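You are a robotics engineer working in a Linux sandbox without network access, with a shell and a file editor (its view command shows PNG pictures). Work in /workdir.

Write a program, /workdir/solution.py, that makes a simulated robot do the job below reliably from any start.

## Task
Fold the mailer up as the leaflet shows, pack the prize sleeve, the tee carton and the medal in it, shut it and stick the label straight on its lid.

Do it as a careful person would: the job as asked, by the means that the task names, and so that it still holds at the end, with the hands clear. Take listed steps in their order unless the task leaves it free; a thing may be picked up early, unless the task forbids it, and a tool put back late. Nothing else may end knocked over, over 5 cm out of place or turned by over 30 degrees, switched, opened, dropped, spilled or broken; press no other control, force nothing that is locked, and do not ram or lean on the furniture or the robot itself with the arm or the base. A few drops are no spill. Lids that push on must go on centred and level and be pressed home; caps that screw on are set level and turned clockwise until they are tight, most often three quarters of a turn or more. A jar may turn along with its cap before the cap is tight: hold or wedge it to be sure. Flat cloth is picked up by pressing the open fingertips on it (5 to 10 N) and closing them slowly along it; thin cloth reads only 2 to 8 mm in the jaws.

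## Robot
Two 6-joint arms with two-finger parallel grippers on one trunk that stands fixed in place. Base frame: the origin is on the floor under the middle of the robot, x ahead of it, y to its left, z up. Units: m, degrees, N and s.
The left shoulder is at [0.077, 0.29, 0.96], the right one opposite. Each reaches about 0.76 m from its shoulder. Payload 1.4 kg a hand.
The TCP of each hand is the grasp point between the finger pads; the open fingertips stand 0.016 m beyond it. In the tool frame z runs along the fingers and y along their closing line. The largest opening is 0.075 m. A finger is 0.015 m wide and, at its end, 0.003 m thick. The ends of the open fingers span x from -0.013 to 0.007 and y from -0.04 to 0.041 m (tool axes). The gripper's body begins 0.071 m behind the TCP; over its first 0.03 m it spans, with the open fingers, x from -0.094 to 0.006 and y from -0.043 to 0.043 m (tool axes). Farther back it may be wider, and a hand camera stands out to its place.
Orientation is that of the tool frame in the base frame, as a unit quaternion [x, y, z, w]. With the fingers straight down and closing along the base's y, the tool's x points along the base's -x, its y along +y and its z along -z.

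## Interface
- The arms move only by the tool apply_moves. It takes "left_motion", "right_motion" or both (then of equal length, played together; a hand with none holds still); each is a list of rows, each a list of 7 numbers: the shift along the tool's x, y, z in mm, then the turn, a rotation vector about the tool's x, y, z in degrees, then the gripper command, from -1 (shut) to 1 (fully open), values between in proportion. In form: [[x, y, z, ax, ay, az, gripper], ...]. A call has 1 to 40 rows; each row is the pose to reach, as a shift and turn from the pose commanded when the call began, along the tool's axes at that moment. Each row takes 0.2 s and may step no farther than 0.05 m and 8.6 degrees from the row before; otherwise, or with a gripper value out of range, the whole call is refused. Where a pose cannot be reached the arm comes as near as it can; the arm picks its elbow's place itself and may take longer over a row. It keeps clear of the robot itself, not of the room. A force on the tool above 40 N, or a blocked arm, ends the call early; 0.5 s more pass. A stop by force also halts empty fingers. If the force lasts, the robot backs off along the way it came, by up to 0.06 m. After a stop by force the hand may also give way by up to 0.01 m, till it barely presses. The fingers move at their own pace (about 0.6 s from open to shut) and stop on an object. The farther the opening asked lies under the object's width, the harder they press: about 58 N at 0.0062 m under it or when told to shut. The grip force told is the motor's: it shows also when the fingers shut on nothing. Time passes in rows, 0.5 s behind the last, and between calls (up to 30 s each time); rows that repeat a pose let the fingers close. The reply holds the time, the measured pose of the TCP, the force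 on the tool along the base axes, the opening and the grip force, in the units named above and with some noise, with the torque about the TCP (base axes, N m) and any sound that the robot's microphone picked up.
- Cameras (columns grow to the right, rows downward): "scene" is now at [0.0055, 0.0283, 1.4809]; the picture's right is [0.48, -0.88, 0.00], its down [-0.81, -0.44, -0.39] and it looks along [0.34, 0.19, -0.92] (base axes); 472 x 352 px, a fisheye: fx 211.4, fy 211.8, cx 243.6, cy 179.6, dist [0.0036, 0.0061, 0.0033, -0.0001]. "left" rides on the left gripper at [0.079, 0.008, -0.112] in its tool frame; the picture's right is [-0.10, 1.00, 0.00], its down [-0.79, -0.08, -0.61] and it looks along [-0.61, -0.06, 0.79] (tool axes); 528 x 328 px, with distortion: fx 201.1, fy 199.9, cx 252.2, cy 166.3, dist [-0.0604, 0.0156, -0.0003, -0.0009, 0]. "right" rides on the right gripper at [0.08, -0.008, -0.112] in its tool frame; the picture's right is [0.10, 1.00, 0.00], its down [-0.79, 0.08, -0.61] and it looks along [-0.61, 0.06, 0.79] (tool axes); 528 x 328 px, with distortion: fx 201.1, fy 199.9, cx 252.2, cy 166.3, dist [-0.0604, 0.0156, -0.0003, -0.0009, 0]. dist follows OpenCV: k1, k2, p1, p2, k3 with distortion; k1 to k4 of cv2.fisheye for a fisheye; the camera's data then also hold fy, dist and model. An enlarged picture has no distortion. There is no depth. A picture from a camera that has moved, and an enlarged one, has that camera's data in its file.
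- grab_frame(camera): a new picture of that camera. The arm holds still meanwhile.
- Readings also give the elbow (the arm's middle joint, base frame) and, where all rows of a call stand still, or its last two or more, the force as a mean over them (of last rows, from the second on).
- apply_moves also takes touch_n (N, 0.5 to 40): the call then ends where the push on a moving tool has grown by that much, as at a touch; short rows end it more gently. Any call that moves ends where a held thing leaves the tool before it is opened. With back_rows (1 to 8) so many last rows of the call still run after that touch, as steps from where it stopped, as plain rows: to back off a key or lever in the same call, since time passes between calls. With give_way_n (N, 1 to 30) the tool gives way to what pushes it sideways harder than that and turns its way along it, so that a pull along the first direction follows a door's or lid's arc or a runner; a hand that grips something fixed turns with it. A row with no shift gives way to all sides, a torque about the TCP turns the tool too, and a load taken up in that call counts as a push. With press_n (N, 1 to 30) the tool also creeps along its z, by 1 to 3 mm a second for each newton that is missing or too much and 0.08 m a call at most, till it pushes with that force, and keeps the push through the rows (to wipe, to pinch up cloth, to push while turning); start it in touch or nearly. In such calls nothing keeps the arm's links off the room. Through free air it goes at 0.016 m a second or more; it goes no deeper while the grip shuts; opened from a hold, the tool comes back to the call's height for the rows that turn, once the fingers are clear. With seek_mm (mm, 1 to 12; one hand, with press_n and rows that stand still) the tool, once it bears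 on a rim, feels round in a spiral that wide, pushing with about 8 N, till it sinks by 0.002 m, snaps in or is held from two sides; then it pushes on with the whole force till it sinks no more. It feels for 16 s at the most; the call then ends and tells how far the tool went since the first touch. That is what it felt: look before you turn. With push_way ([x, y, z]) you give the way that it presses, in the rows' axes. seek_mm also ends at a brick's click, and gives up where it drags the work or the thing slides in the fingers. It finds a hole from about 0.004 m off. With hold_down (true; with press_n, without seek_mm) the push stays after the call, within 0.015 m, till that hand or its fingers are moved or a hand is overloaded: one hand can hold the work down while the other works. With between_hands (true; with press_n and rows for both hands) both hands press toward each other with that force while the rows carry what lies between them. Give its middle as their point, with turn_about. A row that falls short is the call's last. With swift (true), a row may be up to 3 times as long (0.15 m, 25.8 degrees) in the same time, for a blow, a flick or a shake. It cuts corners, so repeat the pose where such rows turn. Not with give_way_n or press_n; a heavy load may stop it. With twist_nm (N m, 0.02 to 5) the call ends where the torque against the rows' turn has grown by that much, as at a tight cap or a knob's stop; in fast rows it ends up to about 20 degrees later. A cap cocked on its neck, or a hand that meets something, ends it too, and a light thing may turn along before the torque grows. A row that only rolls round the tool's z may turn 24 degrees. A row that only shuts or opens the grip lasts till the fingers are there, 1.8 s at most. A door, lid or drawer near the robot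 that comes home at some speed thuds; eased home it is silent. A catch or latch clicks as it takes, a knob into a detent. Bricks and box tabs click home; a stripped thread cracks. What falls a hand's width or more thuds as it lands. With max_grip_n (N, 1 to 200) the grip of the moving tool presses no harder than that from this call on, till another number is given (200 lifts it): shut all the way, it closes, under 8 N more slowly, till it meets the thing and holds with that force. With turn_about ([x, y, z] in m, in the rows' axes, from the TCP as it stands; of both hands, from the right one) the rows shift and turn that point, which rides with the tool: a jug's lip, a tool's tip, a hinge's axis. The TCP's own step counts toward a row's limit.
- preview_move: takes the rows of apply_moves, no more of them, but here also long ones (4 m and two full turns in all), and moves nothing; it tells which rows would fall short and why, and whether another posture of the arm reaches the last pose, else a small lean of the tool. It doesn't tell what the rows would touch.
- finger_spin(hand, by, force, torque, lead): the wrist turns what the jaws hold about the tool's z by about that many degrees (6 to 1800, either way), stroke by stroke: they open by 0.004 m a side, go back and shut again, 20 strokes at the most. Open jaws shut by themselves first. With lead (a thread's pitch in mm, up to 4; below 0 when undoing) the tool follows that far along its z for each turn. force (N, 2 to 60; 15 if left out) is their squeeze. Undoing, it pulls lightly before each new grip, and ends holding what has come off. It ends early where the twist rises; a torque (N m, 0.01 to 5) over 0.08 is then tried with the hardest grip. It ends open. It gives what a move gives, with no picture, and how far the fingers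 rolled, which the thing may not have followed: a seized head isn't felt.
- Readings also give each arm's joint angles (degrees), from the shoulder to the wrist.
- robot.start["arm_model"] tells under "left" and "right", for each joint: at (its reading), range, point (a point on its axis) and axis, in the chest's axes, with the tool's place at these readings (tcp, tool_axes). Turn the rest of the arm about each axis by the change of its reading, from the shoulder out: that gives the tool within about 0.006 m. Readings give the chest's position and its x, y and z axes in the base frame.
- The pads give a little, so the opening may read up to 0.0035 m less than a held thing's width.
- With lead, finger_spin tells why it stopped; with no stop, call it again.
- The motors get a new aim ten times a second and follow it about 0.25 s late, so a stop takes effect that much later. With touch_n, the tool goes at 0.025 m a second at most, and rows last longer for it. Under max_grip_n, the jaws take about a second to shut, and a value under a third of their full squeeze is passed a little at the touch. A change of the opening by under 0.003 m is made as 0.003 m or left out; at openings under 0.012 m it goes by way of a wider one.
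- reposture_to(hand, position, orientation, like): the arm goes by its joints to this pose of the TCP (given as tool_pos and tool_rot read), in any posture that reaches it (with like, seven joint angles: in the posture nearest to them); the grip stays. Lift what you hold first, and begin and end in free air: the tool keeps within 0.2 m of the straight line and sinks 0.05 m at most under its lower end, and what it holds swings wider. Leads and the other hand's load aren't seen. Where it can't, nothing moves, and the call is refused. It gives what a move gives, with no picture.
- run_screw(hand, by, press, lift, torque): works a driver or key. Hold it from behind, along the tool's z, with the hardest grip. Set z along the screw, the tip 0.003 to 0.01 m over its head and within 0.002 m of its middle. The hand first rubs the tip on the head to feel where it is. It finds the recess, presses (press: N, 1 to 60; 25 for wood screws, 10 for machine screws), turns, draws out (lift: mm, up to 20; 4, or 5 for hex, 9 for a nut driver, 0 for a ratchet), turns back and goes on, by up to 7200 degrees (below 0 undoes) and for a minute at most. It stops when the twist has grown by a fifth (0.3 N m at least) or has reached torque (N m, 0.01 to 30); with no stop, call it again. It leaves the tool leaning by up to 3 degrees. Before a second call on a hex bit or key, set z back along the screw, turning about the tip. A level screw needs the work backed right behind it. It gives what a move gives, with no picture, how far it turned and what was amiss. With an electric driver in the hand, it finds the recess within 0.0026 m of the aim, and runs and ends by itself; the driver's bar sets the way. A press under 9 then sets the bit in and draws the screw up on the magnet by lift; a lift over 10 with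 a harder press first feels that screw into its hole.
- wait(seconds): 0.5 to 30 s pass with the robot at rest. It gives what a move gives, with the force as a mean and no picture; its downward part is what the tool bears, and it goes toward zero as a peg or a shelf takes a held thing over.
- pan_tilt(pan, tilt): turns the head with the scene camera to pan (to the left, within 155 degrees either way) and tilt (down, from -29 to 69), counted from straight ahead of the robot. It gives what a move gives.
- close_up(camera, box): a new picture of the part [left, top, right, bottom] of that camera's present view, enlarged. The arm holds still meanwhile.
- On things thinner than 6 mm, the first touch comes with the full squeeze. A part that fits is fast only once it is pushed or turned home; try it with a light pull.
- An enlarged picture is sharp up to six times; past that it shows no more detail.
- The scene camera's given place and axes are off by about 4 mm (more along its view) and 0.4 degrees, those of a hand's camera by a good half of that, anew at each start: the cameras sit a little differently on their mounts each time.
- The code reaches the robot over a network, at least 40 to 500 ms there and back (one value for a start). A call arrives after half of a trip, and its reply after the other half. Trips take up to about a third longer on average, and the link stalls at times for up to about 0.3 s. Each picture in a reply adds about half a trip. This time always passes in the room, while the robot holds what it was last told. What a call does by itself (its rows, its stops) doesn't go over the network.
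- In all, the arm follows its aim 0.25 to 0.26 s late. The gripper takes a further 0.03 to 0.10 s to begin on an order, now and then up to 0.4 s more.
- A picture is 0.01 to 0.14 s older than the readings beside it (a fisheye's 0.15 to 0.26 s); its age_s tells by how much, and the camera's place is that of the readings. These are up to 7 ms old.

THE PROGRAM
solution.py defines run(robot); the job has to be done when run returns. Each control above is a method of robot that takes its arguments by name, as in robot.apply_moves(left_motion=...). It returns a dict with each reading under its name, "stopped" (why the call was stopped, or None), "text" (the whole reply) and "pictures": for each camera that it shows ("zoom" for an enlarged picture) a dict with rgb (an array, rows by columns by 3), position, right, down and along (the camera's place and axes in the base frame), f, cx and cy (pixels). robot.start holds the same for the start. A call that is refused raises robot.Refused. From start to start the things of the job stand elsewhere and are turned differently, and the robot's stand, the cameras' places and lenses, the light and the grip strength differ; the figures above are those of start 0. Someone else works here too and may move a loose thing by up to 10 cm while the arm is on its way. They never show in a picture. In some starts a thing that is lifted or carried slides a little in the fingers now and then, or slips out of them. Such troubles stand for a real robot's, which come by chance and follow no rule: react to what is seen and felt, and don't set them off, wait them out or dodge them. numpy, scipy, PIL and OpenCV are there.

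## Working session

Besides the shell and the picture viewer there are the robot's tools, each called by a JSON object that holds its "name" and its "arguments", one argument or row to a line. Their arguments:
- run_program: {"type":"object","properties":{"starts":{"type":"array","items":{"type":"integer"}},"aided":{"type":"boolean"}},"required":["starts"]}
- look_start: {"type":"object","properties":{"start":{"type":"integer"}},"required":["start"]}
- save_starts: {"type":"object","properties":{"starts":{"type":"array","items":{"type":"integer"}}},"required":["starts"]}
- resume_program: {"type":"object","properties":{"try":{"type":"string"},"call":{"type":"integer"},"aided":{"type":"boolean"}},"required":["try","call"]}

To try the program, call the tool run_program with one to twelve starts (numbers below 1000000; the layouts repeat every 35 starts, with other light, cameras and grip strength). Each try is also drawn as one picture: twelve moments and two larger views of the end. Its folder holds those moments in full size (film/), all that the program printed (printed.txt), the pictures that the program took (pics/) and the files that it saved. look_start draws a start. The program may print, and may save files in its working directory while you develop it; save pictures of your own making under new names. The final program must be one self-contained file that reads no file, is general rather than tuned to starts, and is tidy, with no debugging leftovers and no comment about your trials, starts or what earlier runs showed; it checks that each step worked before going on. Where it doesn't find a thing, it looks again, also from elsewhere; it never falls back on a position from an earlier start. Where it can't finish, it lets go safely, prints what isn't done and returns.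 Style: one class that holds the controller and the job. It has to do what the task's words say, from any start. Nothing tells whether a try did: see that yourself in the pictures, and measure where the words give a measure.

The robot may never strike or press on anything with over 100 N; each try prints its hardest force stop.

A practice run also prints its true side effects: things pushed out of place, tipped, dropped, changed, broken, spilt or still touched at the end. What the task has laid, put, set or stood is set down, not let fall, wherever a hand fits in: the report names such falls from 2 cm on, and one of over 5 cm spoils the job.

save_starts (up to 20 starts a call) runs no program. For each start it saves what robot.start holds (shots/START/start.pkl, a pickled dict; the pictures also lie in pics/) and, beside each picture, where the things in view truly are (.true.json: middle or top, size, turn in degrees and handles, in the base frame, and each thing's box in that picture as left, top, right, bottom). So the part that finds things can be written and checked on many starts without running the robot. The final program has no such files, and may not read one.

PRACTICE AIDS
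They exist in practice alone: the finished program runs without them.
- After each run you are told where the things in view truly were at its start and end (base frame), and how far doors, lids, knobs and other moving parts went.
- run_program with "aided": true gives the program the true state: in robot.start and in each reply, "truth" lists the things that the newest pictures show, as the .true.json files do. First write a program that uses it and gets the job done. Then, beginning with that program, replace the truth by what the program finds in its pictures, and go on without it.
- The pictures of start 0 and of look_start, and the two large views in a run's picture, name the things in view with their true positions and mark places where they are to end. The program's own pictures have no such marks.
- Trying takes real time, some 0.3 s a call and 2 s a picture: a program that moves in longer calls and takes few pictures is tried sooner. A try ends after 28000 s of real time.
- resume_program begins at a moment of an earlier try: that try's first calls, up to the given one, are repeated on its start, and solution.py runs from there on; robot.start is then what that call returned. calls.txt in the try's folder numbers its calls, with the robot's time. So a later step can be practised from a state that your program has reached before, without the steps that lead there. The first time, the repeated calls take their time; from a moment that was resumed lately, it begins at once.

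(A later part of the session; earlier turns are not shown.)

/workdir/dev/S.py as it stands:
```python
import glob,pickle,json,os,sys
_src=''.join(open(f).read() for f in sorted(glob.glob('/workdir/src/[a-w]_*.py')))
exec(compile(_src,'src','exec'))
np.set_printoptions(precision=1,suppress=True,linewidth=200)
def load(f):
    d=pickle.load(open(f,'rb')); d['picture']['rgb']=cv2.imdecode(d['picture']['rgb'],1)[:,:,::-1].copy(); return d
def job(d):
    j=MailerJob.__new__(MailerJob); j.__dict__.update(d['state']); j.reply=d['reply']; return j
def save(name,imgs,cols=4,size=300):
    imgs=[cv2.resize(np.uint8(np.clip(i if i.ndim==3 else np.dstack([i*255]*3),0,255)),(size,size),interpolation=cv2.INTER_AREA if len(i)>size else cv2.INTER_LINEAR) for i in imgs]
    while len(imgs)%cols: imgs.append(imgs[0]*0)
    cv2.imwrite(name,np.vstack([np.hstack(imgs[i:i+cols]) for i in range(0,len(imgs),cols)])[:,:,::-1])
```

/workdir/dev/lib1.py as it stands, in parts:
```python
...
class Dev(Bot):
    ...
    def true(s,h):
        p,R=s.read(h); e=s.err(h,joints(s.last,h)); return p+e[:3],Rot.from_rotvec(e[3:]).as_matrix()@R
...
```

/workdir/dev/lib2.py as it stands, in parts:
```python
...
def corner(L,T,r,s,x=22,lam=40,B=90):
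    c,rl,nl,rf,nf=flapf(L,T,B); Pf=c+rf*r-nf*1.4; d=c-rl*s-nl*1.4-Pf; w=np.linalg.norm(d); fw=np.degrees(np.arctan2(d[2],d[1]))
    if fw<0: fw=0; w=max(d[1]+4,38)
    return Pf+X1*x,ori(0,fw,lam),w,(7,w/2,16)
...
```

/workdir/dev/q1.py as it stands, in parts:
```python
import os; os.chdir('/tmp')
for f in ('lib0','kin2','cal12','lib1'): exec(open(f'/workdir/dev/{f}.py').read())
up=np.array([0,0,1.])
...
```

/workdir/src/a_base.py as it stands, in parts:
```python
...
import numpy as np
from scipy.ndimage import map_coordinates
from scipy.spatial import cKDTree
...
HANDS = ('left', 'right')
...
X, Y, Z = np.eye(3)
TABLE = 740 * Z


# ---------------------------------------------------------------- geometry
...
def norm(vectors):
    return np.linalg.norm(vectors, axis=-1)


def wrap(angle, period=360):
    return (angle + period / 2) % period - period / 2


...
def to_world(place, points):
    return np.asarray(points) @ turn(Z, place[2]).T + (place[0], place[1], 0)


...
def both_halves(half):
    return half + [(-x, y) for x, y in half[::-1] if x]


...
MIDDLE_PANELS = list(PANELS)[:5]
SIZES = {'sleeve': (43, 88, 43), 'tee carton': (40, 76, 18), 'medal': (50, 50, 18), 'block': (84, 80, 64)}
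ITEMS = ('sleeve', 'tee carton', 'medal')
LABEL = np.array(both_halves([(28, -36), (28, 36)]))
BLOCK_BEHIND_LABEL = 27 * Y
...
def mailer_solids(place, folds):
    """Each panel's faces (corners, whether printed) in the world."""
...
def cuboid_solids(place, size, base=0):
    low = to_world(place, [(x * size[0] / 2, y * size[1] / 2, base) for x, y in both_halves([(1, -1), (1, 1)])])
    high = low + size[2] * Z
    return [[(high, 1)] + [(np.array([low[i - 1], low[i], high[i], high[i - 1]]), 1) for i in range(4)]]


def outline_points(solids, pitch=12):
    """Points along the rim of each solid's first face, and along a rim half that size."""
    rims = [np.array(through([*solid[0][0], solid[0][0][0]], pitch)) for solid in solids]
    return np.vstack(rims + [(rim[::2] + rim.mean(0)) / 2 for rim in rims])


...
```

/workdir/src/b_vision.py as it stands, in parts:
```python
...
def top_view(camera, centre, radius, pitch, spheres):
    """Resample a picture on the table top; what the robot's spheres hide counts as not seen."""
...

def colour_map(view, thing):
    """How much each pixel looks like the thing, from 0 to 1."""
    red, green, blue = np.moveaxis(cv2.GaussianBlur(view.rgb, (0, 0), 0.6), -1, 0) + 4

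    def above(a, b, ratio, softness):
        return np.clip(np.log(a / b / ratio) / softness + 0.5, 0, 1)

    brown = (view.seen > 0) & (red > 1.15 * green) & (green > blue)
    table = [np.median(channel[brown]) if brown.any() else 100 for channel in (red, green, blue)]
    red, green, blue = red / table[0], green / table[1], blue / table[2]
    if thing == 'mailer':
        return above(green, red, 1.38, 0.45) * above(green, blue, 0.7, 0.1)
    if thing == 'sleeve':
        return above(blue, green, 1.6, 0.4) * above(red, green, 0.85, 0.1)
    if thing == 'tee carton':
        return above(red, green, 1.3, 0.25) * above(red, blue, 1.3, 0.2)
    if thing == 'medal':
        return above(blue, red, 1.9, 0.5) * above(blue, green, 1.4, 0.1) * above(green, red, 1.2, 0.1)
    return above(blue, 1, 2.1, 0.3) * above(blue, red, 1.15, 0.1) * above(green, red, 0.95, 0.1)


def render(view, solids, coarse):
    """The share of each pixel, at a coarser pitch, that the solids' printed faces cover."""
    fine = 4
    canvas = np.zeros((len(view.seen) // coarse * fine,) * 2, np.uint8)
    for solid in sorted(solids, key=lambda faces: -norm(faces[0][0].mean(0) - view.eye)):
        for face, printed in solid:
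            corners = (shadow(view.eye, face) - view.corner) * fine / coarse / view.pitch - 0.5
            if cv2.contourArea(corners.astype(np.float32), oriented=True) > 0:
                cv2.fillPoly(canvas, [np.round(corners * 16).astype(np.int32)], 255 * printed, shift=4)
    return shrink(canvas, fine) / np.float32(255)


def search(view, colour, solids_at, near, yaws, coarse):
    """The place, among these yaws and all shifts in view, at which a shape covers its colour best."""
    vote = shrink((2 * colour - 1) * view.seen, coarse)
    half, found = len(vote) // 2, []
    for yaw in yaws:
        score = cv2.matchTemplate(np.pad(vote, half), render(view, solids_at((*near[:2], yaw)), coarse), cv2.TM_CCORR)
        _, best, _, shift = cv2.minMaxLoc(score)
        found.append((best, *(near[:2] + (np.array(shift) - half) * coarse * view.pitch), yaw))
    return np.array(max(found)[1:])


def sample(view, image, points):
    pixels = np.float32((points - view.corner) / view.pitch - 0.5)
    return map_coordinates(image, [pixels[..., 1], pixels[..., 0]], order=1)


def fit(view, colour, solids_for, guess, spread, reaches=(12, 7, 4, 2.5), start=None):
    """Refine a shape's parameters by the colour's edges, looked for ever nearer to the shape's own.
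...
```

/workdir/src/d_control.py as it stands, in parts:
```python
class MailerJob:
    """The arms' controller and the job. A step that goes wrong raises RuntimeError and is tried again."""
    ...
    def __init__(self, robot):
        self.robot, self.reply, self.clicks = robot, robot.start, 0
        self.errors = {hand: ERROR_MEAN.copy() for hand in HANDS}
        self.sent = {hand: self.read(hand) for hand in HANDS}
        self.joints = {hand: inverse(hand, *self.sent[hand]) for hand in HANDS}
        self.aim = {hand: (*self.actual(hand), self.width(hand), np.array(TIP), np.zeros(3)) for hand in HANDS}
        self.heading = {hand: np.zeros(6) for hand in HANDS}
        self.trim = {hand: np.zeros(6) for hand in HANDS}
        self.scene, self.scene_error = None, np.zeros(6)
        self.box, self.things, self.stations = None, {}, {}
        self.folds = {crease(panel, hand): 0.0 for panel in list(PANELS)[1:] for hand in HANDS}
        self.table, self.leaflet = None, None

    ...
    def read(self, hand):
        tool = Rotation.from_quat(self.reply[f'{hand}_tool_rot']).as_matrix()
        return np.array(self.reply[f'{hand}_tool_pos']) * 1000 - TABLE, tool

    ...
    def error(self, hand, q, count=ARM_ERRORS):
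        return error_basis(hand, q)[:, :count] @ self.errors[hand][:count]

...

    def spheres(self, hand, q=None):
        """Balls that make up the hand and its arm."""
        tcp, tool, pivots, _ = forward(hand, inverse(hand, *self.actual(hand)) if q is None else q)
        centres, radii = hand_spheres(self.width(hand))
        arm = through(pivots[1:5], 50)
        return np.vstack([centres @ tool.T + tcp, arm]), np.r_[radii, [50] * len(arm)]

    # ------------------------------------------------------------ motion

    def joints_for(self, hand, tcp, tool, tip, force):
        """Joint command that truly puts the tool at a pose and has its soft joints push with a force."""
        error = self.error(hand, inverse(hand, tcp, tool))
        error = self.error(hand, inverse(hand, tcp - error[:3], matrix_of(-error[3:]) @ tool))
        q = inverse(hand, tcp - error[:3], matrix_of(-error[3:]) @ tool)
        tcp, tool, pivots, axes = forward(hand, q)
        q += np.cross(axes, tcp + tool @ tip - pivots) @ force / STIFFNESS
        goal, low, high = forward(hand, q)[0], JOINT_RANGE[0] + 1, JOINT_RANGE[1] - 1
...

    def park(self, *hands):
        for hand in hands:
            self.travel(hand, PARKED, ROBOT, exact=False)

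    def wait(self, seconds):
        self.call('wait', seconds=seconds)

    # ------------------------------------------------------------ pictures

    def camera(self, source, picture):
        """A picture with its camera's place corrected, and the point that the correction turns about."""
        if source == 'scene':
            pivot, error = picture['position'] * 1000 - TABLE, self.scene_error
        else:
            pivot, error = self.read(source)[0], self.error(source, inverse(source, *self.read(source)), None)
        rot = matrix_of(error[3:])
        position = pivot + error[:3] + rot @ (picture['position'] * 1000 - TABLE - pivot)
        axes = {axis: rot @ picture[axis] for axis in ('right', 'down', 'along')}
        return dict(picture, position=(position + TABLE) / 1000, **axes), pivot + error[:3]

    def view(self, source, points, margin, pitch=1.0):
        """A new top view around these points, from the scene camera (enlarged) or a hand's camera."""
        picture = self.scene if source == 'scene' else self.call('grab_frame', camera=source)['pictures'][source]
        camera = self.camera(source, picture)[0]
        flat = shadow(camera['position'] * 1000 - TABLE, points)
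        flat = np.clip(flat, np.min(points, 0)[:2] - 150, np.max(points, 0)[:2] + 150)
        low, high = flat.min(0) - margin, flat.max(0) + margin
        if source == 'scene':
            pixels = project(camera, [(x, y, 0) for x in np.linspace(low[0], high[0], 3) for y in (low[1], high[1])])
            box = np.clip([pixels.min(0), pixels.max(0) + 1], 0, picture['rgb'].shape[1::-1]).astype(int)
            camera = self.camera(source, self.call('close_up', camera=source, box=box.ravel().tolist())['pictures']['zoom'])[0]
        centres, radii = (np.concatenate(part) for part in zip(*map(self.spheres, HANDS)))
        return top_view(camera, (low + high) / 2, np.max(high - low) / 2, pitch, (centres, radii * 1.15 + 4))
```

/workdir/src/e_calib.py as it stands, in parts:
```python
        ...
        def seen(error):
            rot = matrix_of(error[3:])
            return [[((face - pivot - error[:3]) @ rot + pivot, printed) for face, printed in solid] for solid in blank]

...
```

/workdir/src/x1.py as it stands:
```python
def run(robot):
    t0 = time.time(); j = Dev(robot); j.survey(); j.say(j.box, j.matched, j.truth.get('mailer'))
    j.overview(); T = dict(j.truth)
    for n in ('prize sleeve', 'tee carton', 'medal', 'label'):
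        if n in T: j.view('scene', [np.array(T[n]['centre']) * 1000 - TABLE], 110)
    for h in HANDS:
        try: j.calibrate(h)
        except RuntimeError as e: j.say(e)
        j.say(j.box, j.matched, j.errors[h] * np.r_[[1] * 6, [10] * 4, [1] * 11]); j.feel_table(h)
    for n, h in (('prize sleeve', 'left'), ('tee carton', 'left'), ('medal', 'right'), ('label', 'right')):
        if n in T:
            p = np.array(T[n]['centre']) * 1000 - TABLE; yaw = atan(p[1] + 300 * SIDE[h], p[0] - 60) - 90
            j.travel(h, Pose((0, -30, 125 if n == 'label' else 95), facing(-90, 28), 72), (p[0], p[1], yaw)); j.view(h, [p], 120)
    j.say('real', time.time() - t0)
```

```bash
cd /workdir && python3 - <<'E'
import re
p='src/b_vision.py'; s=open(p).read()
a=s.index("    if thing == 'mailer':"); b=s.index("def render(")
s=s[:a]+'''    if thing == 'mailer':
        return above(green, red, 1.38, 0.45) * above(green, blue, 0.7, 0.1)
    if thing == 'table':
        return above(red, blue, 0.8, 0.1) * above(blue, red, 0.7, 0.1) * above(green, blue, 0.8, 0.1)
    if thing == 'sleeve':
        colour = above(blue, green, 1.6, 0.4) * above(red, green, 0.85, 0.1)
    elif thing == 'tee carton':
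        colour = above(red, green, 1.3, 0.25) * above(red, blue, 1.3, 0.2)
    elif thing == 'medal':
        gold = above(green, blue, 1.45, 0.3) * above(green, red, 0.8, 0.1) * above(red, green, 0.85, 0.1)
        case = above(blue, red, 1.65, 0.4) * above(blue, green, 1.25, 0.1) * above(green, red, 1.1, 0.1)
        colour = np.maximum(gold, case * cv2.dilate(gold, disc(view, 25)))
    else:
        colour = above(blue, 1, 2.1, 0.3) * above(blue, red, 1.15, 0.1) * above(green, red, 0.95, 0.1)
    return cv2.morphologyEx(colour, cv2.MORPH_CLOSE, disc(view, 6))


'''+s[b:]
s=s.replace('''def colour_map(view, thing):''','''def disc(view, radius):
    return cv2.getStructuringElement(cv2.MORPH_ELLIPSE, (round(radius / view.pitch) * 2 + 1,) * 2)


def colour_map(view, thing):''')
s=s.replace('''def search(view''','''def coverage(view, colour, solids):
    """By how much the solids cover more of the colour than of anything else, in square mm."""
    return np.sum((2 * colour - 1) * view.seen * render(view, solids, 1)) * view.pitch ** 2


def search(view''')
s=s.replace("    pixels = np.float32((points - view.corner) / view.pitch - 0.5)","    pixels = np.float32((points[..., :2] - view.corner) / view.pitch - 0.5)")
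open(p,'w').write(s)
p='src/a_base.py'; s=open(p).read()
s=s.replace('''def outline_points(''','''def thing_solids(name, place, base=0):
    if name == 'label':
        return [[(to_world(place, np.insert(LABEL, 2, base or SIZES['block'][2], axis=1)), 1)]]
    return cuboid_solids(place, SIZES[name], base)


def outline_points(''')
s=s.replace("LABEL = np.array(both_halves([(28, -36), (28, 36)]))","LABEL = np.array(both_halves([(28.0, -36), (28, 36)]))")
s=s.replace("from scipy.ndimage import map_coordinates","from scipy.ndimage import binary_fill_holes, distance_transform_edt, map_coordinates")
open(p,'w').write(s)
E
cat > src/f_look.py <<'E'
    # ------------------------------------------------------------ finding things

    def overview(self):
        """Top view of the whole table, less the leaflet."""
        self.scene = self.call('grab_frame', camera='scene')['pictures']['scene']
        view = top_view(self.camera('scene', self.scene), MIDDLE, 640, 3, self.robot_spheres())
        if self.leaflet:
            ahead = view.corner[0] + np.arange(len(view.seen)) * view.pitch
            view.seen[(self.leaflet[1] < 4) | (ahead < self.edge)] = 0
        return view

    def find_table(self):
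        """Find the table's near edge and map the distance to the leaflet."""
        view = self.overview()
        share = (colour_map(view, 'table') * view.seen).sum(0) / (view.seen.sum(0) + 1)
        self.edge = view.corner[0] + np.convolve(share, [1] * 5 + [-1] * 5, 'same').argmax() * view.pitch
        white = binary_fill_holes(np.pad(colour_map(view, 'label') * view.seen > 0.5, ((0, 0), (0, 1)), 'maximum'))
        white[:, :int((self.edge - view.corner[0]) / view.pitch)] = False
        white = cv2.morphologyEx(np.uint8(white[:, :-1]), cv2.MORPH_OPEN, disc(view, 36))
        if not white.any():
            raise RuntimeError('the leaflet was not found')
        self.leaflet = view, np.maximum(distance_transform_edt(1 - white) * view.pitch - 6, 0)

    def measure(self, name, near, base=0, source='scene'):
        """The place of a prize or the label near a spot, or None."""
        def solids(place):
            return thing_solids(name, place, base)

        view = self.view(source, outline_points(solids(near)), 50)
        colour = colour_map(view, name)
        place = search(view, colour, solids, near, near[2] + np.arange(-90, 90, 6), 2)
        place, covariance, matched = fit(view, colour, solids, place, (10, 10, 10), (5, 3, 2))
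        return place if matched > 0.55 and np.diag(covariance).max() < 2 else None

    def find(self, name):
        """Measure a thing where it was; else look over the whole table, at last with the hands out of the way."""
        for attempt in range(name not in self.things, 3):
            near = self.things.get(name)
            if attempt:
                self.park(*HANDS[:2 * attempt - 2])
                view = self.overview()
                near = search(view, colour_map(view, name), lambda place: thing_solids(name, place), MIDDLE, range(-180, 0, 20), 2)
            place = self.measure(name, near)
            if place is not None:
                self.things[name] = place
                return place
        raise RuntimeError(f'the {name} was not found')

    def watch(self, doubts=None, source='scene'):
        """Measure the mailer's place and folds; doubts give a range for each fold that is not known roughly."""
        names = list(self.folds)

        def solids(values):
            return mailer_solids(values[:3], dict(self.folds, **dict(zip(names, values[3:]))))

        for attempt in range(3):
            near = self.box
            if attempt or near is None:
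                view = self.overview()
                near = search(view, colour_map(view, 'mailer'), solids, MIDDLE, range(-180, 180, 8), 4)
            view = self.view('scene' if attempt else source, outline_points(solids(near)), 45)
            colour = colour_map(view, 'mailer')
            near = search(view, colour, solids, near, near[2] + np.arange(-12, 13, 3), 4)
            values = np.r_[fit(view, colour, solids, near, (20, 20, 10), (10, 5, 3))[0], list(self.folds.values())]
            for name, (low, high) in (doubts or {}).items():
                trials = np.tile(values, (int(high - low) // 3 + 1, 1))
                trials[:, 3 + names.index(name)] = np.linspace(low, high, len(trials))
                values = max(trials, key=lambda trial: coverage(view, colour, solids(trial)))
            values, covariance, self.matched = fit(view, colour, solids, values, [5, 5, 3] + [3] * len(names), (5, 3, 2))
            if self.matched > 0.45 and np.diag(covariance)[:3].max() < 2:
                self.box, self.folds = values[:3], dict(zip(names, values[3:]))
                return
        raise RuntimeError('the mailer was not recognised')

E
python3 - <<'E'
p='/workdir/src/d_control.py'; s=open(p).read()
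s=s.replace('''        """A picture with its camera's place corrected, and the point that the correction turns about."""''','''        """A picture with its camera's place corrected."""''')
s=s.replace("**axes), pivot + error[:3]","**axes)")
s=s.replace("camera = self.camera(source, picture)[0]","camera = self.camera(source, picture)").replace("['pictures']['zoom'])[0]","['pictures']['zoom'])")
s=s.replace('''        centres, radii = (np.concatenate(part) for part in zip(*map(self.spheres, HANDS)))
        return top_view(camera, (low + high) / 2, np.max(high - low) / 2, pitch, (centres, radii * 1.15 + 4))''','''        return top_view(camera, (low + high) / 2, np.max(high - low) / 2, pitch, self.robot_spheres())''')
s=s.replace('''    # ------------------------------------------------------------ motion
''','''    def robot_spheres(self):
        centres, radii = (np.concatenate(part) for part in zip(*map(self.spheres, HANDS)))
        return centres, radii * 1.15 + 4

    # ------------------------------------------------------------ motion
''')
open(p,'w').write(s)
p='/workdir/src/a_base.py'; s=open(p).read()
s=s.replace("TABLE = 740 * Z\n","TABLE = 740 * Z\nMIDDLE = 480 * X  # of the arms' working range\n")
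open(p,'w').write(s)
E
cat > dev/t_find.py <<'E'
import sys,time; sys.path.insert(0,'/workdir/dev')
from S import *
NM={'sleeve':'prize sleeve','tee carton':'tee carton','medal':'medal','label':'label'}
def err(p,t,n): return np.r_[p[:2]-np.array(t['centre'][:2])*1000, wrap(p[2]-t['yaw']+(0 if n=='label' else 90),90 if n=='medal' else 180)]
for s in (0,3,10,17,19,20):
    fs=sorted(glob.glob(f'/workdir/data/069/{s}/p_*.pkl')); ov=load(fs[3]); T=ov['truth']; j=job(ov); j.leaflet=None; cur={}
    def call(control,**k): return {'pictures':{'scene':ov['picture'],'zoom':cur['p'] if cur else None,'left':cur.get('p'),'right':cur.get('p')}}
    j.call=call; j.park=lambda *a:None; j.find_table(); off=j.box[:2]-np.array(T['mailer']['centre'][:2])*1000; print(s,'edge',j.edge,'off',off)
    for i,n in enumerate(NM):
        cur['p']=load(fs[4+i])['picture']; j.reply=ov['reply']
        try: p=j.find(n)
        except RuntimeError as e: print(e); continue
        d=load(fs[-4+i]); cur['p']=d['picture']; j.reply=d['reply']; j.errors=d['state']['errors']; q=j.measure(n,p,source=d['source'])
        print('  ',n,err(p,T[n],n)-[*off,0],None if q is None else err(q,T[n],n)-[*off,0])
E
python3 dev/t_find.py
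```

```text
0 edge 267.0 off [-3.3 -6. ]Traceback (most recent call last):
  File "/workdir/dev/t_find.py", line 14, in <module>
    print('  ',n,err(p,T[n],n)-[*off,0],None if q is None else err(q,T[n],n)-[*off,0])
                       ~^^^
KeyError: 'sleeve'
```

```bash
cd /workdir && sed -i 's/T\[n\]/T[NM[n]]/g' dev/t_find.py && python3 dev/t_find.py
```

```text
0 edge 267.0 off [-3.3 -6. ]
   sleeve [0.6 1.1 0.3] [-4.9 -1.6 -0.1]
   tee carton [ 0.8 -0.4  0.4] [ 0.8 -0.4  0.9]
the medal was not found
   label [ 0.1  1.3 -0.4] [ 3.7  0.3 -0.5]
3 edge 189.0 off [0.4 4.9]
   sleeve [ 0.3 -0.5 -0. ] [ 0.4 -2.1 -0.3]
   tee carton [ 1.  -1.8  0.4] [ 1.4 -0.   0.1]
the medal was not found
   label [ 0.   1.4 -0.5] [ 1.3  2.5 -0.2]
10 edge 318.0 off [-1.6 -4.8]
   sleeve [-1.   0.8  0.2] [-4.3 -0.7  0.9]
   tee carton [-0.5 -0.9  0.1] [-1.1 -2.  -0.4]
the medal was not found
   label [1.8 1.1 0.6] None
17 edge 228.0 off [4.  5.8]
   sleeve [-1.6 -1.2 -0.2] [-3.1 -1.8 -0.1]
   tee carton [ 0.4 -1.4 -0.5] [-1.4 -1.3  0.4]
the medal was not found
   label [ 1.4 -0.   0.1] [-2.1  4.3 -0.1]
19 edge 222.0 off [-1.  -4.8]
   sleeve [-0.6 -0.3 -0. ] [ 0.  -0.7  0.1]
   tee carton [-0.6 -0.7 -0.1] [-1.  -2.  -0.7]
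the medal was not found
   label [ 1.4 -0.5 -0.4] [ 0.4  3.4 -0.6]
20 edge 180.0 off [-9.2 -4.2]
   sleeve [ 1.4 -1.4 -0. ] [-0.1 -2.4 -0. ]
   tee carton [-0.1 -1.7  0.4] [-2.3 -2.9  0.5]
the medal was not found
   label [-0.7  0.  -0.1] [ 0.9  0.3 -0.3]
```

```bash
cd /workdir && cat > /tmp/a.py <<'E'
import sys,time; sys.path.insert(0,'/workdir/dev')
from S import *
imgs=[]
for s in (0,3,10,17,19,20):
    fs=sorted(glob.glob(f'/workdir/data/069/{s}/p_*.pkl')); ov=load(fs[3]); T=ov['truth']; j=job(ov); j.leaflet=None; cur={'p':load(fs[6])['picture']}
    j.call=lambda control,**k:{'pictures':{'scene':ov['picture'],'zoom':cur['p']}}; j.find_table(); v=j.overview(); so=lambda p:thing_solids('medal',p)
    near=search(v,colour_map(v,'medal'),so,MIDDLE,range(-180,0,20),2)
    v=j.view('scene',outline_points(so(near)),50); c=colour_map(v,'medal'); p=search(v,c,so,near,near[2]+np.arange(-90,90,6),2); q,cov,m=fit(v,c,so,p,(10,10,10),(5,3,2))
    print(near,T['medal']['centre'],T['medal']['yaw'],p,q,np.diag(cov),m); imgs+=[v.rgb,np.dstack([c,render(v,so(q),1),c])*255]
save('/tmp/m.png',imgs,6,200)
E
python3 /tmp/a.py
```

```text
[ 828. -174.  -60.] [0.486, -0.264, 0.749] 179.0 [ 732. -270.   24.] [ 732. -270.   24.] [100. 100. 100.] 0.0
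[1080.  264. -140.] [0.25, -0.315, 0.749] -64.0 [984. 168. -56.] [984. 168. -56.] [100. 100. 100.] 0.0
[ -30. -420. -100.] [0.506, -0.362, 0.749] -42.0 [-110. -500.  -16.] [-110. -500.  -16.] [100. 100. 100.] 0.0
[126. 540. -60.] [0.408, -0.268, 0.749] 116.0 [ 30. 444.  24.] [ 30. 444.  24.] [100. 100. 100.] 0.0
[354. 624. -80.] [0.32, -0.226, 0.749] -148.0 [274. 544.   4.] [274. 544.   4.] [100. 100. 100.] 0.0
[ 342.  624. -120.] [0.25, -0.21, 0.749] 25.0 [246. 528. -36.] [246. 528. -36.] [100. 100. 100.] 0.0
```

View /tmp/m.png

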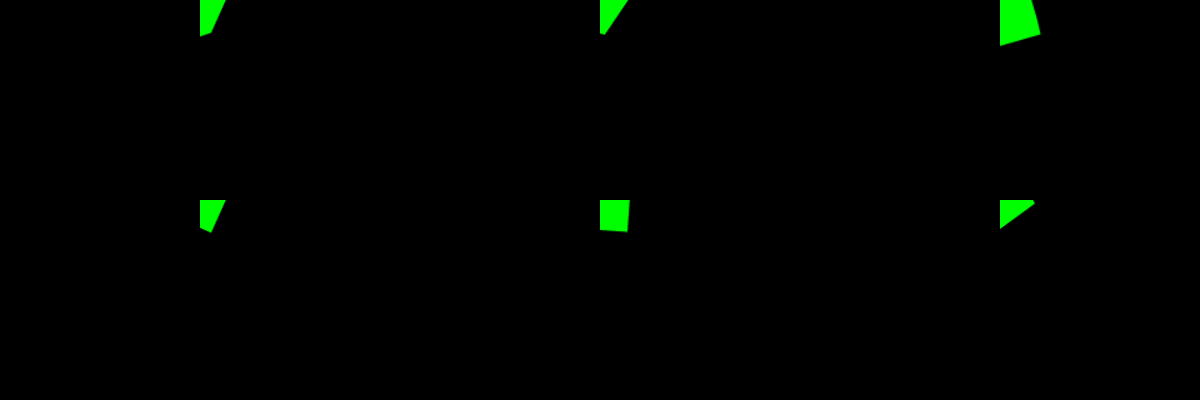

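```bash
cd /workdir && sed -i 's/vote = shrink((2 \* colour - 1) \* view.seen, coarse)/vote = shrink((colour - 0.25) * view.seen, coarse)/' src/b_vision.py && python3 /tmp/a.py && cat > dev/t_find35.py <<'E'
import sys,time; sys.path.insert(0,'/workdir/dev')
from S import *
NM={'sleeve':'prize sleeve','tee carton':'tee carton','medal':'medal','label':'label'}
imgs=[]; L={}
for s in range(35):
    st=pickle.load(open(f'/workdir/shots/{s}/start.pkl','rb')); T={t['name']:t for f in glob.glob(f'/workdir/shots/{s}/pics/*.true.json') for t in json.load(open(f))['things']}
    class R: start=st
    j=MailerJob(R); j.call=lambda c,**k:st; j.find_table(); v=j.overview(); out=[]
    for n in NM:
        p=search(v,colour_map(v,n),lambda p:thing_solids(n,p),MIDDLE,range(-180,0,20),2)
        out.append(round(norm(p[:2]-np.array(T[NM[n]]['centre'][:2])*1000)) if NM[n] in T else None)
    print(s,j.edge,out,[n for n in('label block','leaflet','mailer') if n not in T]); imgs.append(np.rot90(v.rgb*(0.4+0.8*v.seen[...,None]))[:,::-1]); L[s]=dict(edge=j.edge,leaflet=j.leaflet,T=T)
save('/tmp/m.png',imgs,7,220); pickle.dump({s:dict(l,leaflet=(tuple(l['leaflet'][0]),l['leaflet'][1])) for s,l in L.items()},open('/workdir/data/layouts.pkl','wb'))
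E
sed -i 's/self.table, self.leaflet = None, None/self.edge, self.leaflet = None, None/' src/d_control.py; python3 dev/t_find35.py
```

```text
[ 486. -264.  -80.] [0.486, -0.264, 0.749] 179.0 [ 480. -268.   -2.] [ 481.5 -268.5   -1. ] [0.1 0.  0.5] 0.9814814814814815
[ 246. -306.  -80.] [0.25, -0.315, 0.749] -64.0 [ 250. -308.  -62.] [ 250.2 -307.2  -64.6] [0.  0.1 0.4] 1.0
[ 504. -360. -180.] [0.506, -0.362, 0.749] -42.0 [ 506. -366. -132.] [ 506.5 -365.6 -132. ] [0.1 0.1 0.3] 0.8032786885245902
[ 408. -258. -180.] [0.408, -0.268, 0.749] 116.0 [ 412. -262. -156.] [ 412.3 -261.8 -153.8] [0.  0.  0.4] 1.0
[ 318. -228.  -60.] [0.32, -0.226, 0.749] -148.0 [ 318. -230.  -60.] [ 318.3 -230.   -57.7] [0.  0.  0.4] 1.0
[ 240. -210.  -60.] [0.25, -0.21, 0.749] 25.0 [ 242. -212.   24.] [ 241.  -212.6   24.6] [0.  0.  0.4] 1.0
0 270.0 [874, 4, 0, 28] ['label block', 'leaflet']
1 273.0 [14, 8, 1118, 1102] ['label block', 'leaflet']
2 192.0 [631, 24, 36, 151] ['label block', 'leaflet']
3 192.0 [87, 9, 872, 1025] ['leaflet']
4 276.0 [15, 14, 422, 447] ['label block', 'leaflet']
5 273.0 [26, 788, 7, 33] ['label block', 'leaflet']
6 228.0 [688, 4, 807, 297] ['label block', 'leaflet']
7 -93.0 [19, 7, 499, 1070] ['label block', 'leaflet']
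8 231.0 [23, 12, 15, 374] ['label block', 'leaflet']
9 279.0 [840, 11, 10, 29] ['label block', 'leaflet']
10 -189.0 [12, 2, 787, 282] ['label block', 'leaflet']
11 222.0 [474, 8, 9, 321] ['label block', 'leaflet']
12 -57.0 [22, 13, 7, 269] ['label block', 'leaflet']
13 213.0 [724, 8, 11, 161] ['label block', 'leaflet']
14 267.0 [362, 4, 736, 699] ['label block', 'leaflet']
15 -192.0 [61, 6, 722, 517] ['label block', 'leaflet']
16 225.0 [623, 7, 27, 902] ['label block', 'leaflet']
17 228.0 [1017, 23, 16, 511] ['label block', 'leaflet']
18 267.0 [36, 25, 9, 552] ['label block', 'leaflet']
19 222.0 [1034, 13, 34, 505] ['label block', 'leaflet']
20 183.0 [14, 458, 10, 36] ['leaflet']
21 321.0 [35, 886, 18, 945] ['label block', 'leaflet']
22 222.0 [23, 9, 5, 19] ['label block', 'leaflet']
23 318.0 [32, 18, 25, 350] ['label block', 'leaflet']
24 273.0 [1162, 392, 8, 413] ['label block', 'leaflet']
25 228.0 [593, 37, 23, 327] ['label block', 'leaflet']
26 228.0 [13, 11, 9, 24] ['label block', 'leaflet']
27 -192.0 [14, 6, 796, 978] ['leaflet']
28 312.0 [1080, 29, 6, 13] ['label block', 'leaflet']
29 219.0 [521, 842, 11, 390] ['label block', 'leaflet']
30 -153.0 [480, 13, 718, 399] ['label block', 'leaflet']
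31 186.0 [20, 15, 14, 923] ['label block', 'leaflet']
32 312.0 [695, 15, 26, 475] ['label block', 'leaflet']
33 222.0 [16, 16, 13, 21] ['label block', 'leaflet']
34 312.0 [14, 432, 7, 411] ['label block', 'leaflet']
```

View /tmp/m.png

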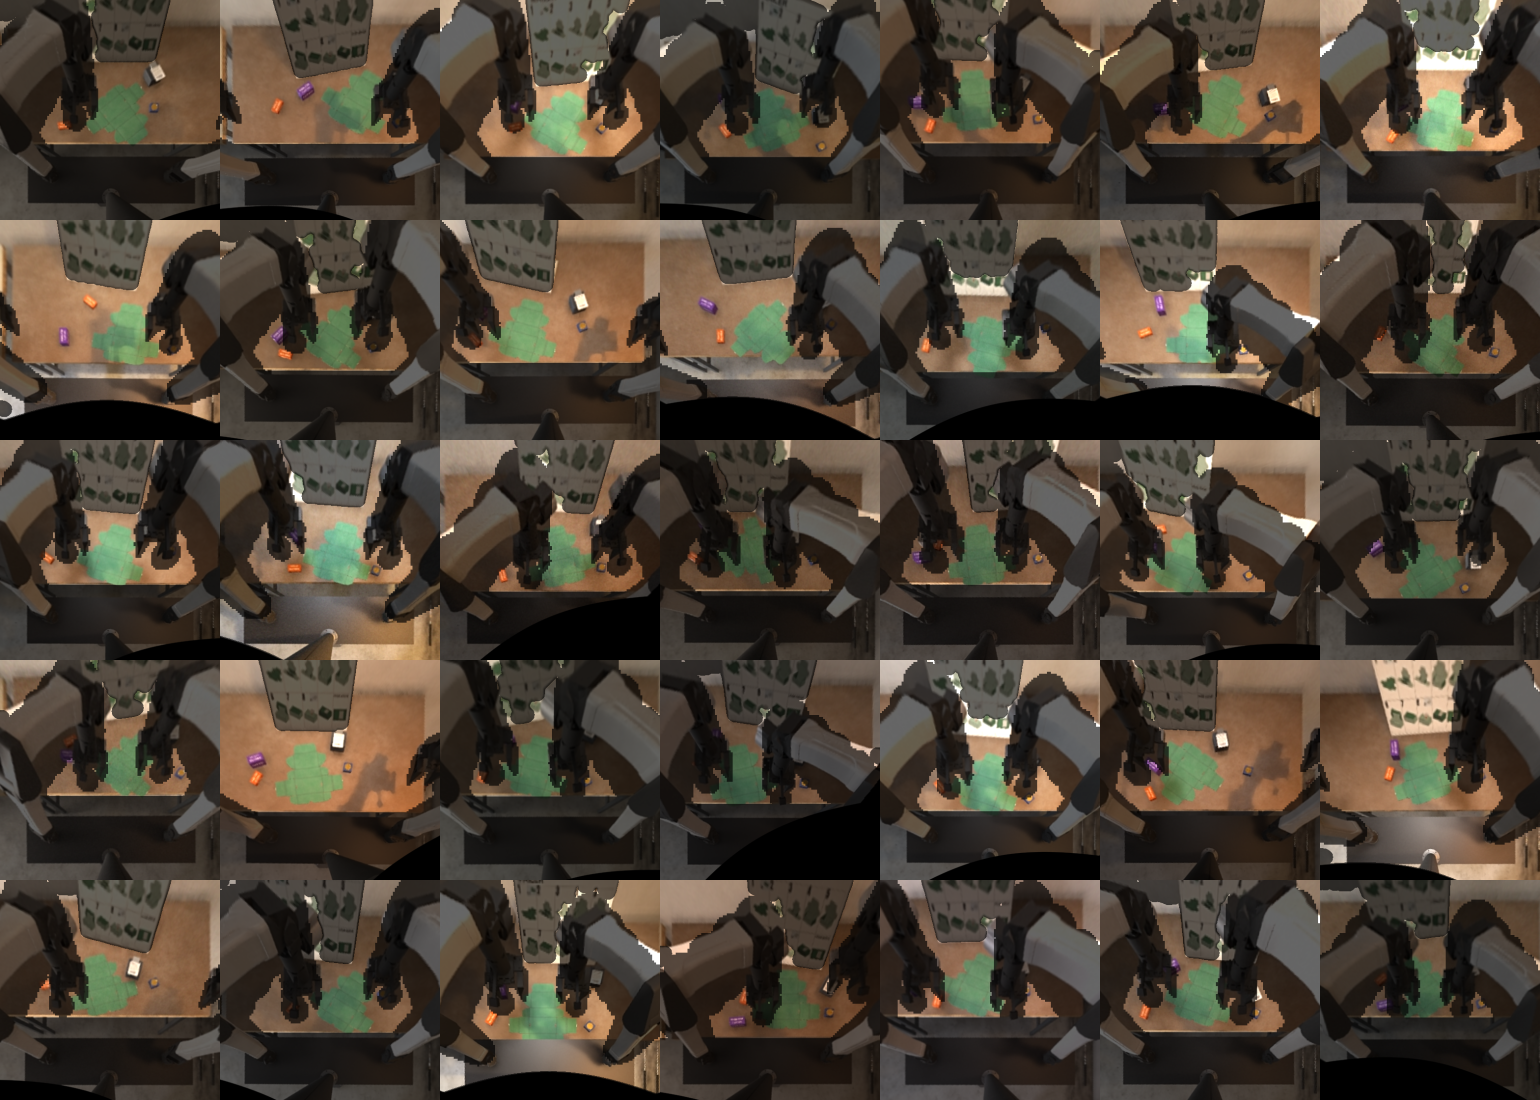

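```bash
cd /workdir && python3 - <<'E'
p='src/b_vision.py'; s=open(p).read()
s=s.replace("colour = above(blue, 1, 2.1, 0.3) *","colour = above(blue, 1, min(2.1, 220 / table[2]), 0.3) *")
open(p,'w').write(s)
p='src/f_look.py'; s=open(p).read()
s=s.replace("""        self.edge = view.corner[0] + np.convolve(share, [1] * 5 + [-1] * 5, 'same').argmax() * view.pitch
""","""        ahead = view.corner[0] + np.arange(len(share)) * view.pitch
        self.edge = ahead[np.argmax(np.convolve(share, [1] * 5 + [-1] * 5, 'same') * (ahead > 100))]
""").replace("""        white[:, :int((self.edge - view.corner[0]) / view.pitch)] = False
        white = cv2.morphologyEx(np.uint8(white[:, :-1]),""","""        white = cv2.morphologyEx(np.uint8(white[:, :-1] & (ahead > self.edge)),""")
open(p,'w').write(s)
E
python3 dev/t_find35.py | cut -d' ' -f1,2 | tr '\n' ';'; echo; sed -E 's/ (Lo|Lt|Li|Ro|Rt|Ri|Lfe|Lbe|Rfe|Rbe)=[-0-9.]+//g' data/old/067_log.txt | cut -c1-150; echo; sed -E 's/ (L|T|Lw|Rw|Lo|Lt|Li|Lfe|Lbe)=[-0-9.]+//g' data/old/059_log.txt | cut -c1-150
```

```text
0 270.0;1 273.0;2 192.0;3 192.0;4 276.0;5 273.0;6 228.0;7 273.0;8 231.0;9 279.0;10 312.0;11 222.0;12 270.0;13 213.0;14 267.0;15 270.0;16 225.0;17 228.0;18 267.0;19 222.0;20 183.0;21 321.0;22 222.0;23 318.0;24 273.0;25 228.0;26 228.0;
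08:34:01
[2] look None F=89.5 L=0.4 T=0.0 Lw=78.8 Rw=79.4 | box [0. 0. 1.] -88.0 0
[5] flap r at [ 27.2  54.4 179.6] F [-0.6 -0.6  0.9] load [-0.3  0.  -0.5] w 1.9
[6] flap r at [ 26.3  35.2 150.8] F [ 1.3 -0.5  2.9] load [-0.8  1.7 -2.6] w 1.9
[9] look frest F=89.5 B=89.9 L=1.3 T=50.6 Lw=78.8 Rw=79.4 | box [-1.6 12.1  1. ] -88.0 0
[13] c r at [ 18.3 -31.   55.5] F [ 0.9 -0.9  8.3] load [-1.9  2.6 -7.8] w 30.7
   want [ 18.  -30.4  52.4] [ 0.   0.  -5.5]
[14] look in F=89.5 B=91.3 L=66.7 T=131.8 Lw=88.3 Rw=88.3 | box [0. 0. 1.] -88.0 0
[18.4 -7.  76.7]
[15] rel r at [23.1 -1.9 74.1] F [0.  0.1 2.3] load [ 0.2 -1.5 -2.6] w 63.9
[16] look rel F=89.4 B=91.3 L=67.8 T=104.4 Lw=88.4 Rw=88.4 | box [-0. -1.  1.] -88.0 0
[17] up r at [22.3 -1.8 75.5] F [ 0.1 -0.8 -0.7] load [ 0.4 -1.6  0.6] w 63.8
[18] look None F=89.4 B=91.3 L=67.6 T=104.5 Lw=88.4 Rw=88.4 | box [ 1. -1.  1.] -88.0 0
[19] dn r at [22.1 -4.6 67.2] F [-0.7  0.1  3.5] load [-1.3  0.3 -5. ] w 63.8
[20] look None F=89.4 B=91.3 L=76.1 T=100.7 Lw=88.6 Rw=88.6 | box [ 1. -1.  1.] -88.0 0
[21] press r at [25.  -9.6 52. ] F [-0.2  1.5  9.9] load [  0.   -1.3 -10.6] w 63.8
[22] look press F=89.1 B=91.3 L=91.5 T=88.1 Lw=88.9 Rw=88.9 | box [ 0.9 -3.   1. ] -89.0 0
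[25] look off F=89.1 B=91.3 L=91.4 T=88.1 Rw=88.9 | box [ 0.9 -3.   1. ] -89.0 0
[27] look end F=89.1 B=91.3 L=91.4 T=88.1 Lw=88.9 | box [ 0.9 -3.   1. ] -89.0 0
08:37:45 224.76072096824646 57.0

[1] look None F=83.4 Ro=1.0 Rt=0.1 Ri=0.1 Rfe=81.1 Rbe=78.4 | box [0. 0. 3.] -93.0 2
   ! stopped in row 6 (left hand): the held thing left the tool; the commanded pose is now the measured one
[3] close l at [74.5 -4.7  8.3] F [-1.8  2.1  1.4] load [ 0.1  0.5 -1.3] w 10.0
[4] look c F=83.5 Ro=0.9 Rt=0.1 Ri=0.1 Rfe=80.6 Rbe=78.4 | box [1.9 2.1 3. ] -93.0 2
[5] shut l at [78.1 -4.5  8.9] F [ 0.3 -0.   2.3] load [0.4 0.2 0.1] w 8.9
   ! heard: click
[6] lean l at [71.3 -3.8 17.7] F [ 9.2 -3.6 11.8] load [ 3.4  1.3 -2.5] w 11.2
[7] look lean F=83.5 Ro=4.5 Rt=0.1 Ri=0.1 Rfe=82.1 Rbe=78.6 | box [2.9 3.1 8. ] -94.0 5
[9] look None Ro=0.8 Rt=0.1 Ri=0.1 Rfe=72.4 Rbe=72.8 | box [-5.3  5.7  2. ] -98.0 0
True
[10] holder r at [85.4 11.2 30.7] F [ 0.1 -0.1  0.1] load [ 0.6 -0.9  0.9] w 1.9
[13] free r at [ 93.  -19.4 125.8] F [ 0.2  0.  -0.3] load [ 0.9 -1.7  2.6] w 26.0
[16] look sc F=88.1 Rt=0.0 Ri=0.1 | box [-5.3  6.7  1. ] -98.0 0
[18] front l at [ 44.7 -47.8  40.4] F [ 0.2  0.3 -0.4] load [-0.6  0.1 -1.5] w 2.4
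[21] look None F=88.3 B=88.2 Rfe=72.1 Rbe=72.6 | box [2. 8. 3.] -90.0 2
[34] look None F=87.5 Ro=0.1 Rt=0.5 Ri=6.9 Rfe=72.1 Rbe=72.6 | box [0. 0. 3.] -90.0 1
[46] look None F=87.5 Ro=0.1 Rt=0.7 Ri=12.6 Rfe=74.7 | box [0. 0. 3.] -90.0 1
[49] grip r at [173.7 -15.7  19. ] F [-0.4 -0.1 -0.2] load [0.2 0.5 0.5] w 2.1
[51] look None F=86.5 Ro=71.3 Rt=8.5 Ri=26.2 Rfe=86.7 | box [0. 0. 2.] -90.0 0
[54] look None F=87.5 B=88.0 Rt=1.4 Ri=15.4 | box [0. 0. 3.] -90.0 1
   ! stopped in row 2 (right hand): the force on the tool passed its limit at 40 N (the readings are from after the stop); the commanded pose is now t
[56] up r at [194.2   0.8  37.6] F [-0.3  0.6  1.4] load [0. 0. 0.] w 51.7
[57] look up F=87.7 B=88.2 Ro=33.8 Rt=1.4 Ri=15.4 | box [ 1. -0.  3.] -90.0 1
[58] mid r at [ 86.2 -34.6  14.4] F [ 2.  -2.2  0.7] load [-1.1  0.5 -1.9] w 24.6
[59] look mid F=88.4 Ro=89.5 Rt=1.1 Ri=15.2 Rfe=89.4 Rbe=89.4 | box [-2.  0.  3.] -90.0 2
[60] low r at [ 95.5 -23.1  14.6] F [10.3 -4.3 13.6] load [-6.   3.8 -9.6] w 33.4
[61] look low F=87.2 Ro=90.6 Rt=17.2 Ri=15.2 Rfe=92.4 Rbe=92.1 | box [-11.   4.   1.] -88.0 0
[62] close r at [ 95.8 -14.9  12.9] F [ 3.  -1.5  6.7] load [-3.1  3.5 -6.3] w 9.9
[63] look c F=86.9 Ro=90.5 Rt=10.4 Ri=16.5 Rfe=90.1 Rbe=90.1 | box [-12.   6.   2.] -87.0 0
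[64] shut r at [ 94.9 -10.8  11.6] F [ 2.6 -1.9  2.7] load [-2.1  1.9 -3.2] w 0.0
   ! right hand out of reach, approached as far as the arm can: row 7 (row 7: the arm would meet the other arm; short by 0.003 m and 5.0 degrees)
[65] lean r at [102.7 -16.    6.8] F [ 2.1 -1.1  6.9] load [0. 0. 0.] w 0.0
[66] look lean F=86.9 Ro=90.4 Rt=20.5 Ri=35.8 Rfe=90.0 Rbe=90.0 | box [-12.   6.   2.] -87.0 0
   ! right hand out of reach, approached as far as the arm can: row 1 (row 1: the arm would meet the other arm; short by 0.023 m and 7.0 degrees)
[68] look None F=86.8 Ro=90.5 Rt=21.8 Ri=17.1 Rfe=92.1 Rbe=90.5 | box [-13.   6.   2.] -87.0 0
[72] look sc F=87.9 Rt=9.0 Ri=16.7 | box [-5.  2.  1.] -89.0 0Traceback (most recent call last):
  File "/workdir/dev/t_find35.py", line 8, in <module>
    j=MailerJob(R); j.call=lambda c,**k:st; j.find_table(); v=j.overview(); out=[]
                                            ~~~~~~~~~~~~^^
  File "src", line 763, in find_table
RuntimeError: the leaflet was not found
```

```bash
cd /workdir && cat > /tmp/a.py <<'E'
import sys,time; sys.path.insert(0,'/workdir/dev')
from S import *
imgs=[]
for s in (27,6,25,22,1,9):
    st=pickle.load(open(f'/workdir/shots/{s}/start.pkl','rb'))
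    class R: start=st
    j=MailerJob(R); j.call=lambda c,**k:st; v=j.overview(); f=lambda a:np.rot90(a)[:,::-1]
    red, green, blue = np.moveaxis(cv2.GaussianBlur(v.rgb, (0, 0), .6), -1, 0) + 4
    brown = (v.seen > 0) & (red > 1.15 * green) & (green > blue)
    t=[np.median(c[brown]) for c in (red,green,blue)]; print(s,np.array(t))
    b=blue/t[2]; h=b/(red/t[0])
    imgs+=[f(v.rgb),f(np.dstack([b>1.6,h>1.08,b*h**2>2.3])*255.*v.seen[...,None]),f(colour_map(v,'table')*v.seen)]
save('/tmp/m.png',imgs,6,250)
E
python3 /tmp/a.py; sed -E 's/ (L|T|Lw|Rw|Lo|Lt|Li|Lfe|Lbe)=[-0-9.]+//g' data/old/060_log.txt | cut -c1-130 | head -20
```

```text
27 [118.9  91.9  70.2]
6 [170.8 131.5  99.3]
25 [155.2 121.3  96.2]
22 [141.1  99.9  70. ]
1 [118.5  88.2  65. ]
9 [131.9  96.3  70.2]
[1] look None F=87.6 B=88.0 Rt=1.4 Ri=15.4 | box [0. 0. 3.] -90.0 1
[3] up r at [69.5 -6.5 80.8] F [ 1.8 -1.5  2.4] load [-4.3  2.1 -6.2] w 30.6
[4] look None F=87.4 Ro=90.4 Rt=12.5 Ri=30.8 Rfe=90.0 Rbe=90.0 | box [0. 0. 2.] -90.0 1
[5] mid r at [63.  -7.1 44.5] F [-0.8  0.1  3.1] load [-0.6 -0.2 -7.6] w 24.8
[6] look None F=86.4 Ro=89.7 Rt=98.5 Ri=35.7 Rfe=89.4 Rbe=89.4 | box [0. 0. 2.] -90.0 0
[7] low r at [50.1 -8.5 12.2] F [ 0.8 -0.4  1.1] load [-0.4  1.  -3.7] w 34.2
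[8] look None F=86.6 Ro=89.0 Rt=98.1 Ri=54.6 Rfe=89.3 Rbe=89.3 | box [0. 0. 2.] -90.0 0
[9] close r at [74.6 -5.5 12.2] F [-0.8 -0.4 -0.9] load [-0.1  1.1 -2.6] w 10.3
[10] look None F=86.6 B=88.3 Ro=89.8 Rt=70.2 Ri=108.5 Rfe=89.5 Rbe=89.5 | box [-1.  0.  1.] -89.0 0
[11] shut r at [80.  -5.4 12.3] F [ 0.3 -0.8 -0.1] load [-0.1  0.8 -1.4] w 8.9
   ! heard: click
[14] lean r at [65.4 -3.8 13.1] F [ 2.3 -1.6  6.2] load [ 2.9  0.1 -4.9] w 14.9
[15] look None F=87.9 B=88.4 Ro=90.4 Rt=85.3 Ri=95.2 Rfe=90.0 Rbe=90.0 | box [-10.   6.   4.] -89.0 1
[17] look None F=89.1 B=89.1 Ro=89.5 Rt=84.8 Ri=94.4 Rfe=89.4 Rbe=89.4 | box [-2.  3.  1.] -89.0 0
[20] look sc F=89.1 B=89.1 Rt=84.8 | box [-2.  3.  1.] -89.0 0
[22] at l at [ 0.4 -2.3 28.6] F [-0.1 -1.1  0.6] load [ 0.   0.6 -1.2] w 71.7
[23] item l at [ 0.1  0.2 28.4] F [ 0.1 -0.4 -0.6] load [ 0.1  0.1 -0.5] w 42.8
[26] over l at [36.5  2.7 97.8] F [ 0.  -0.8 -1.5] load [-0.  -0.2  1.2] w 42.4
[27] look opri F=89.2 B=89.5 Rt=84.8 | box [106.3 -42.9   1. ] -89.0 0
[29] set l at [35.   3.5 30.7] F [ 1.8 -0.5  1.3] load [-0.2  0.7 -2.2] w 42.4
```

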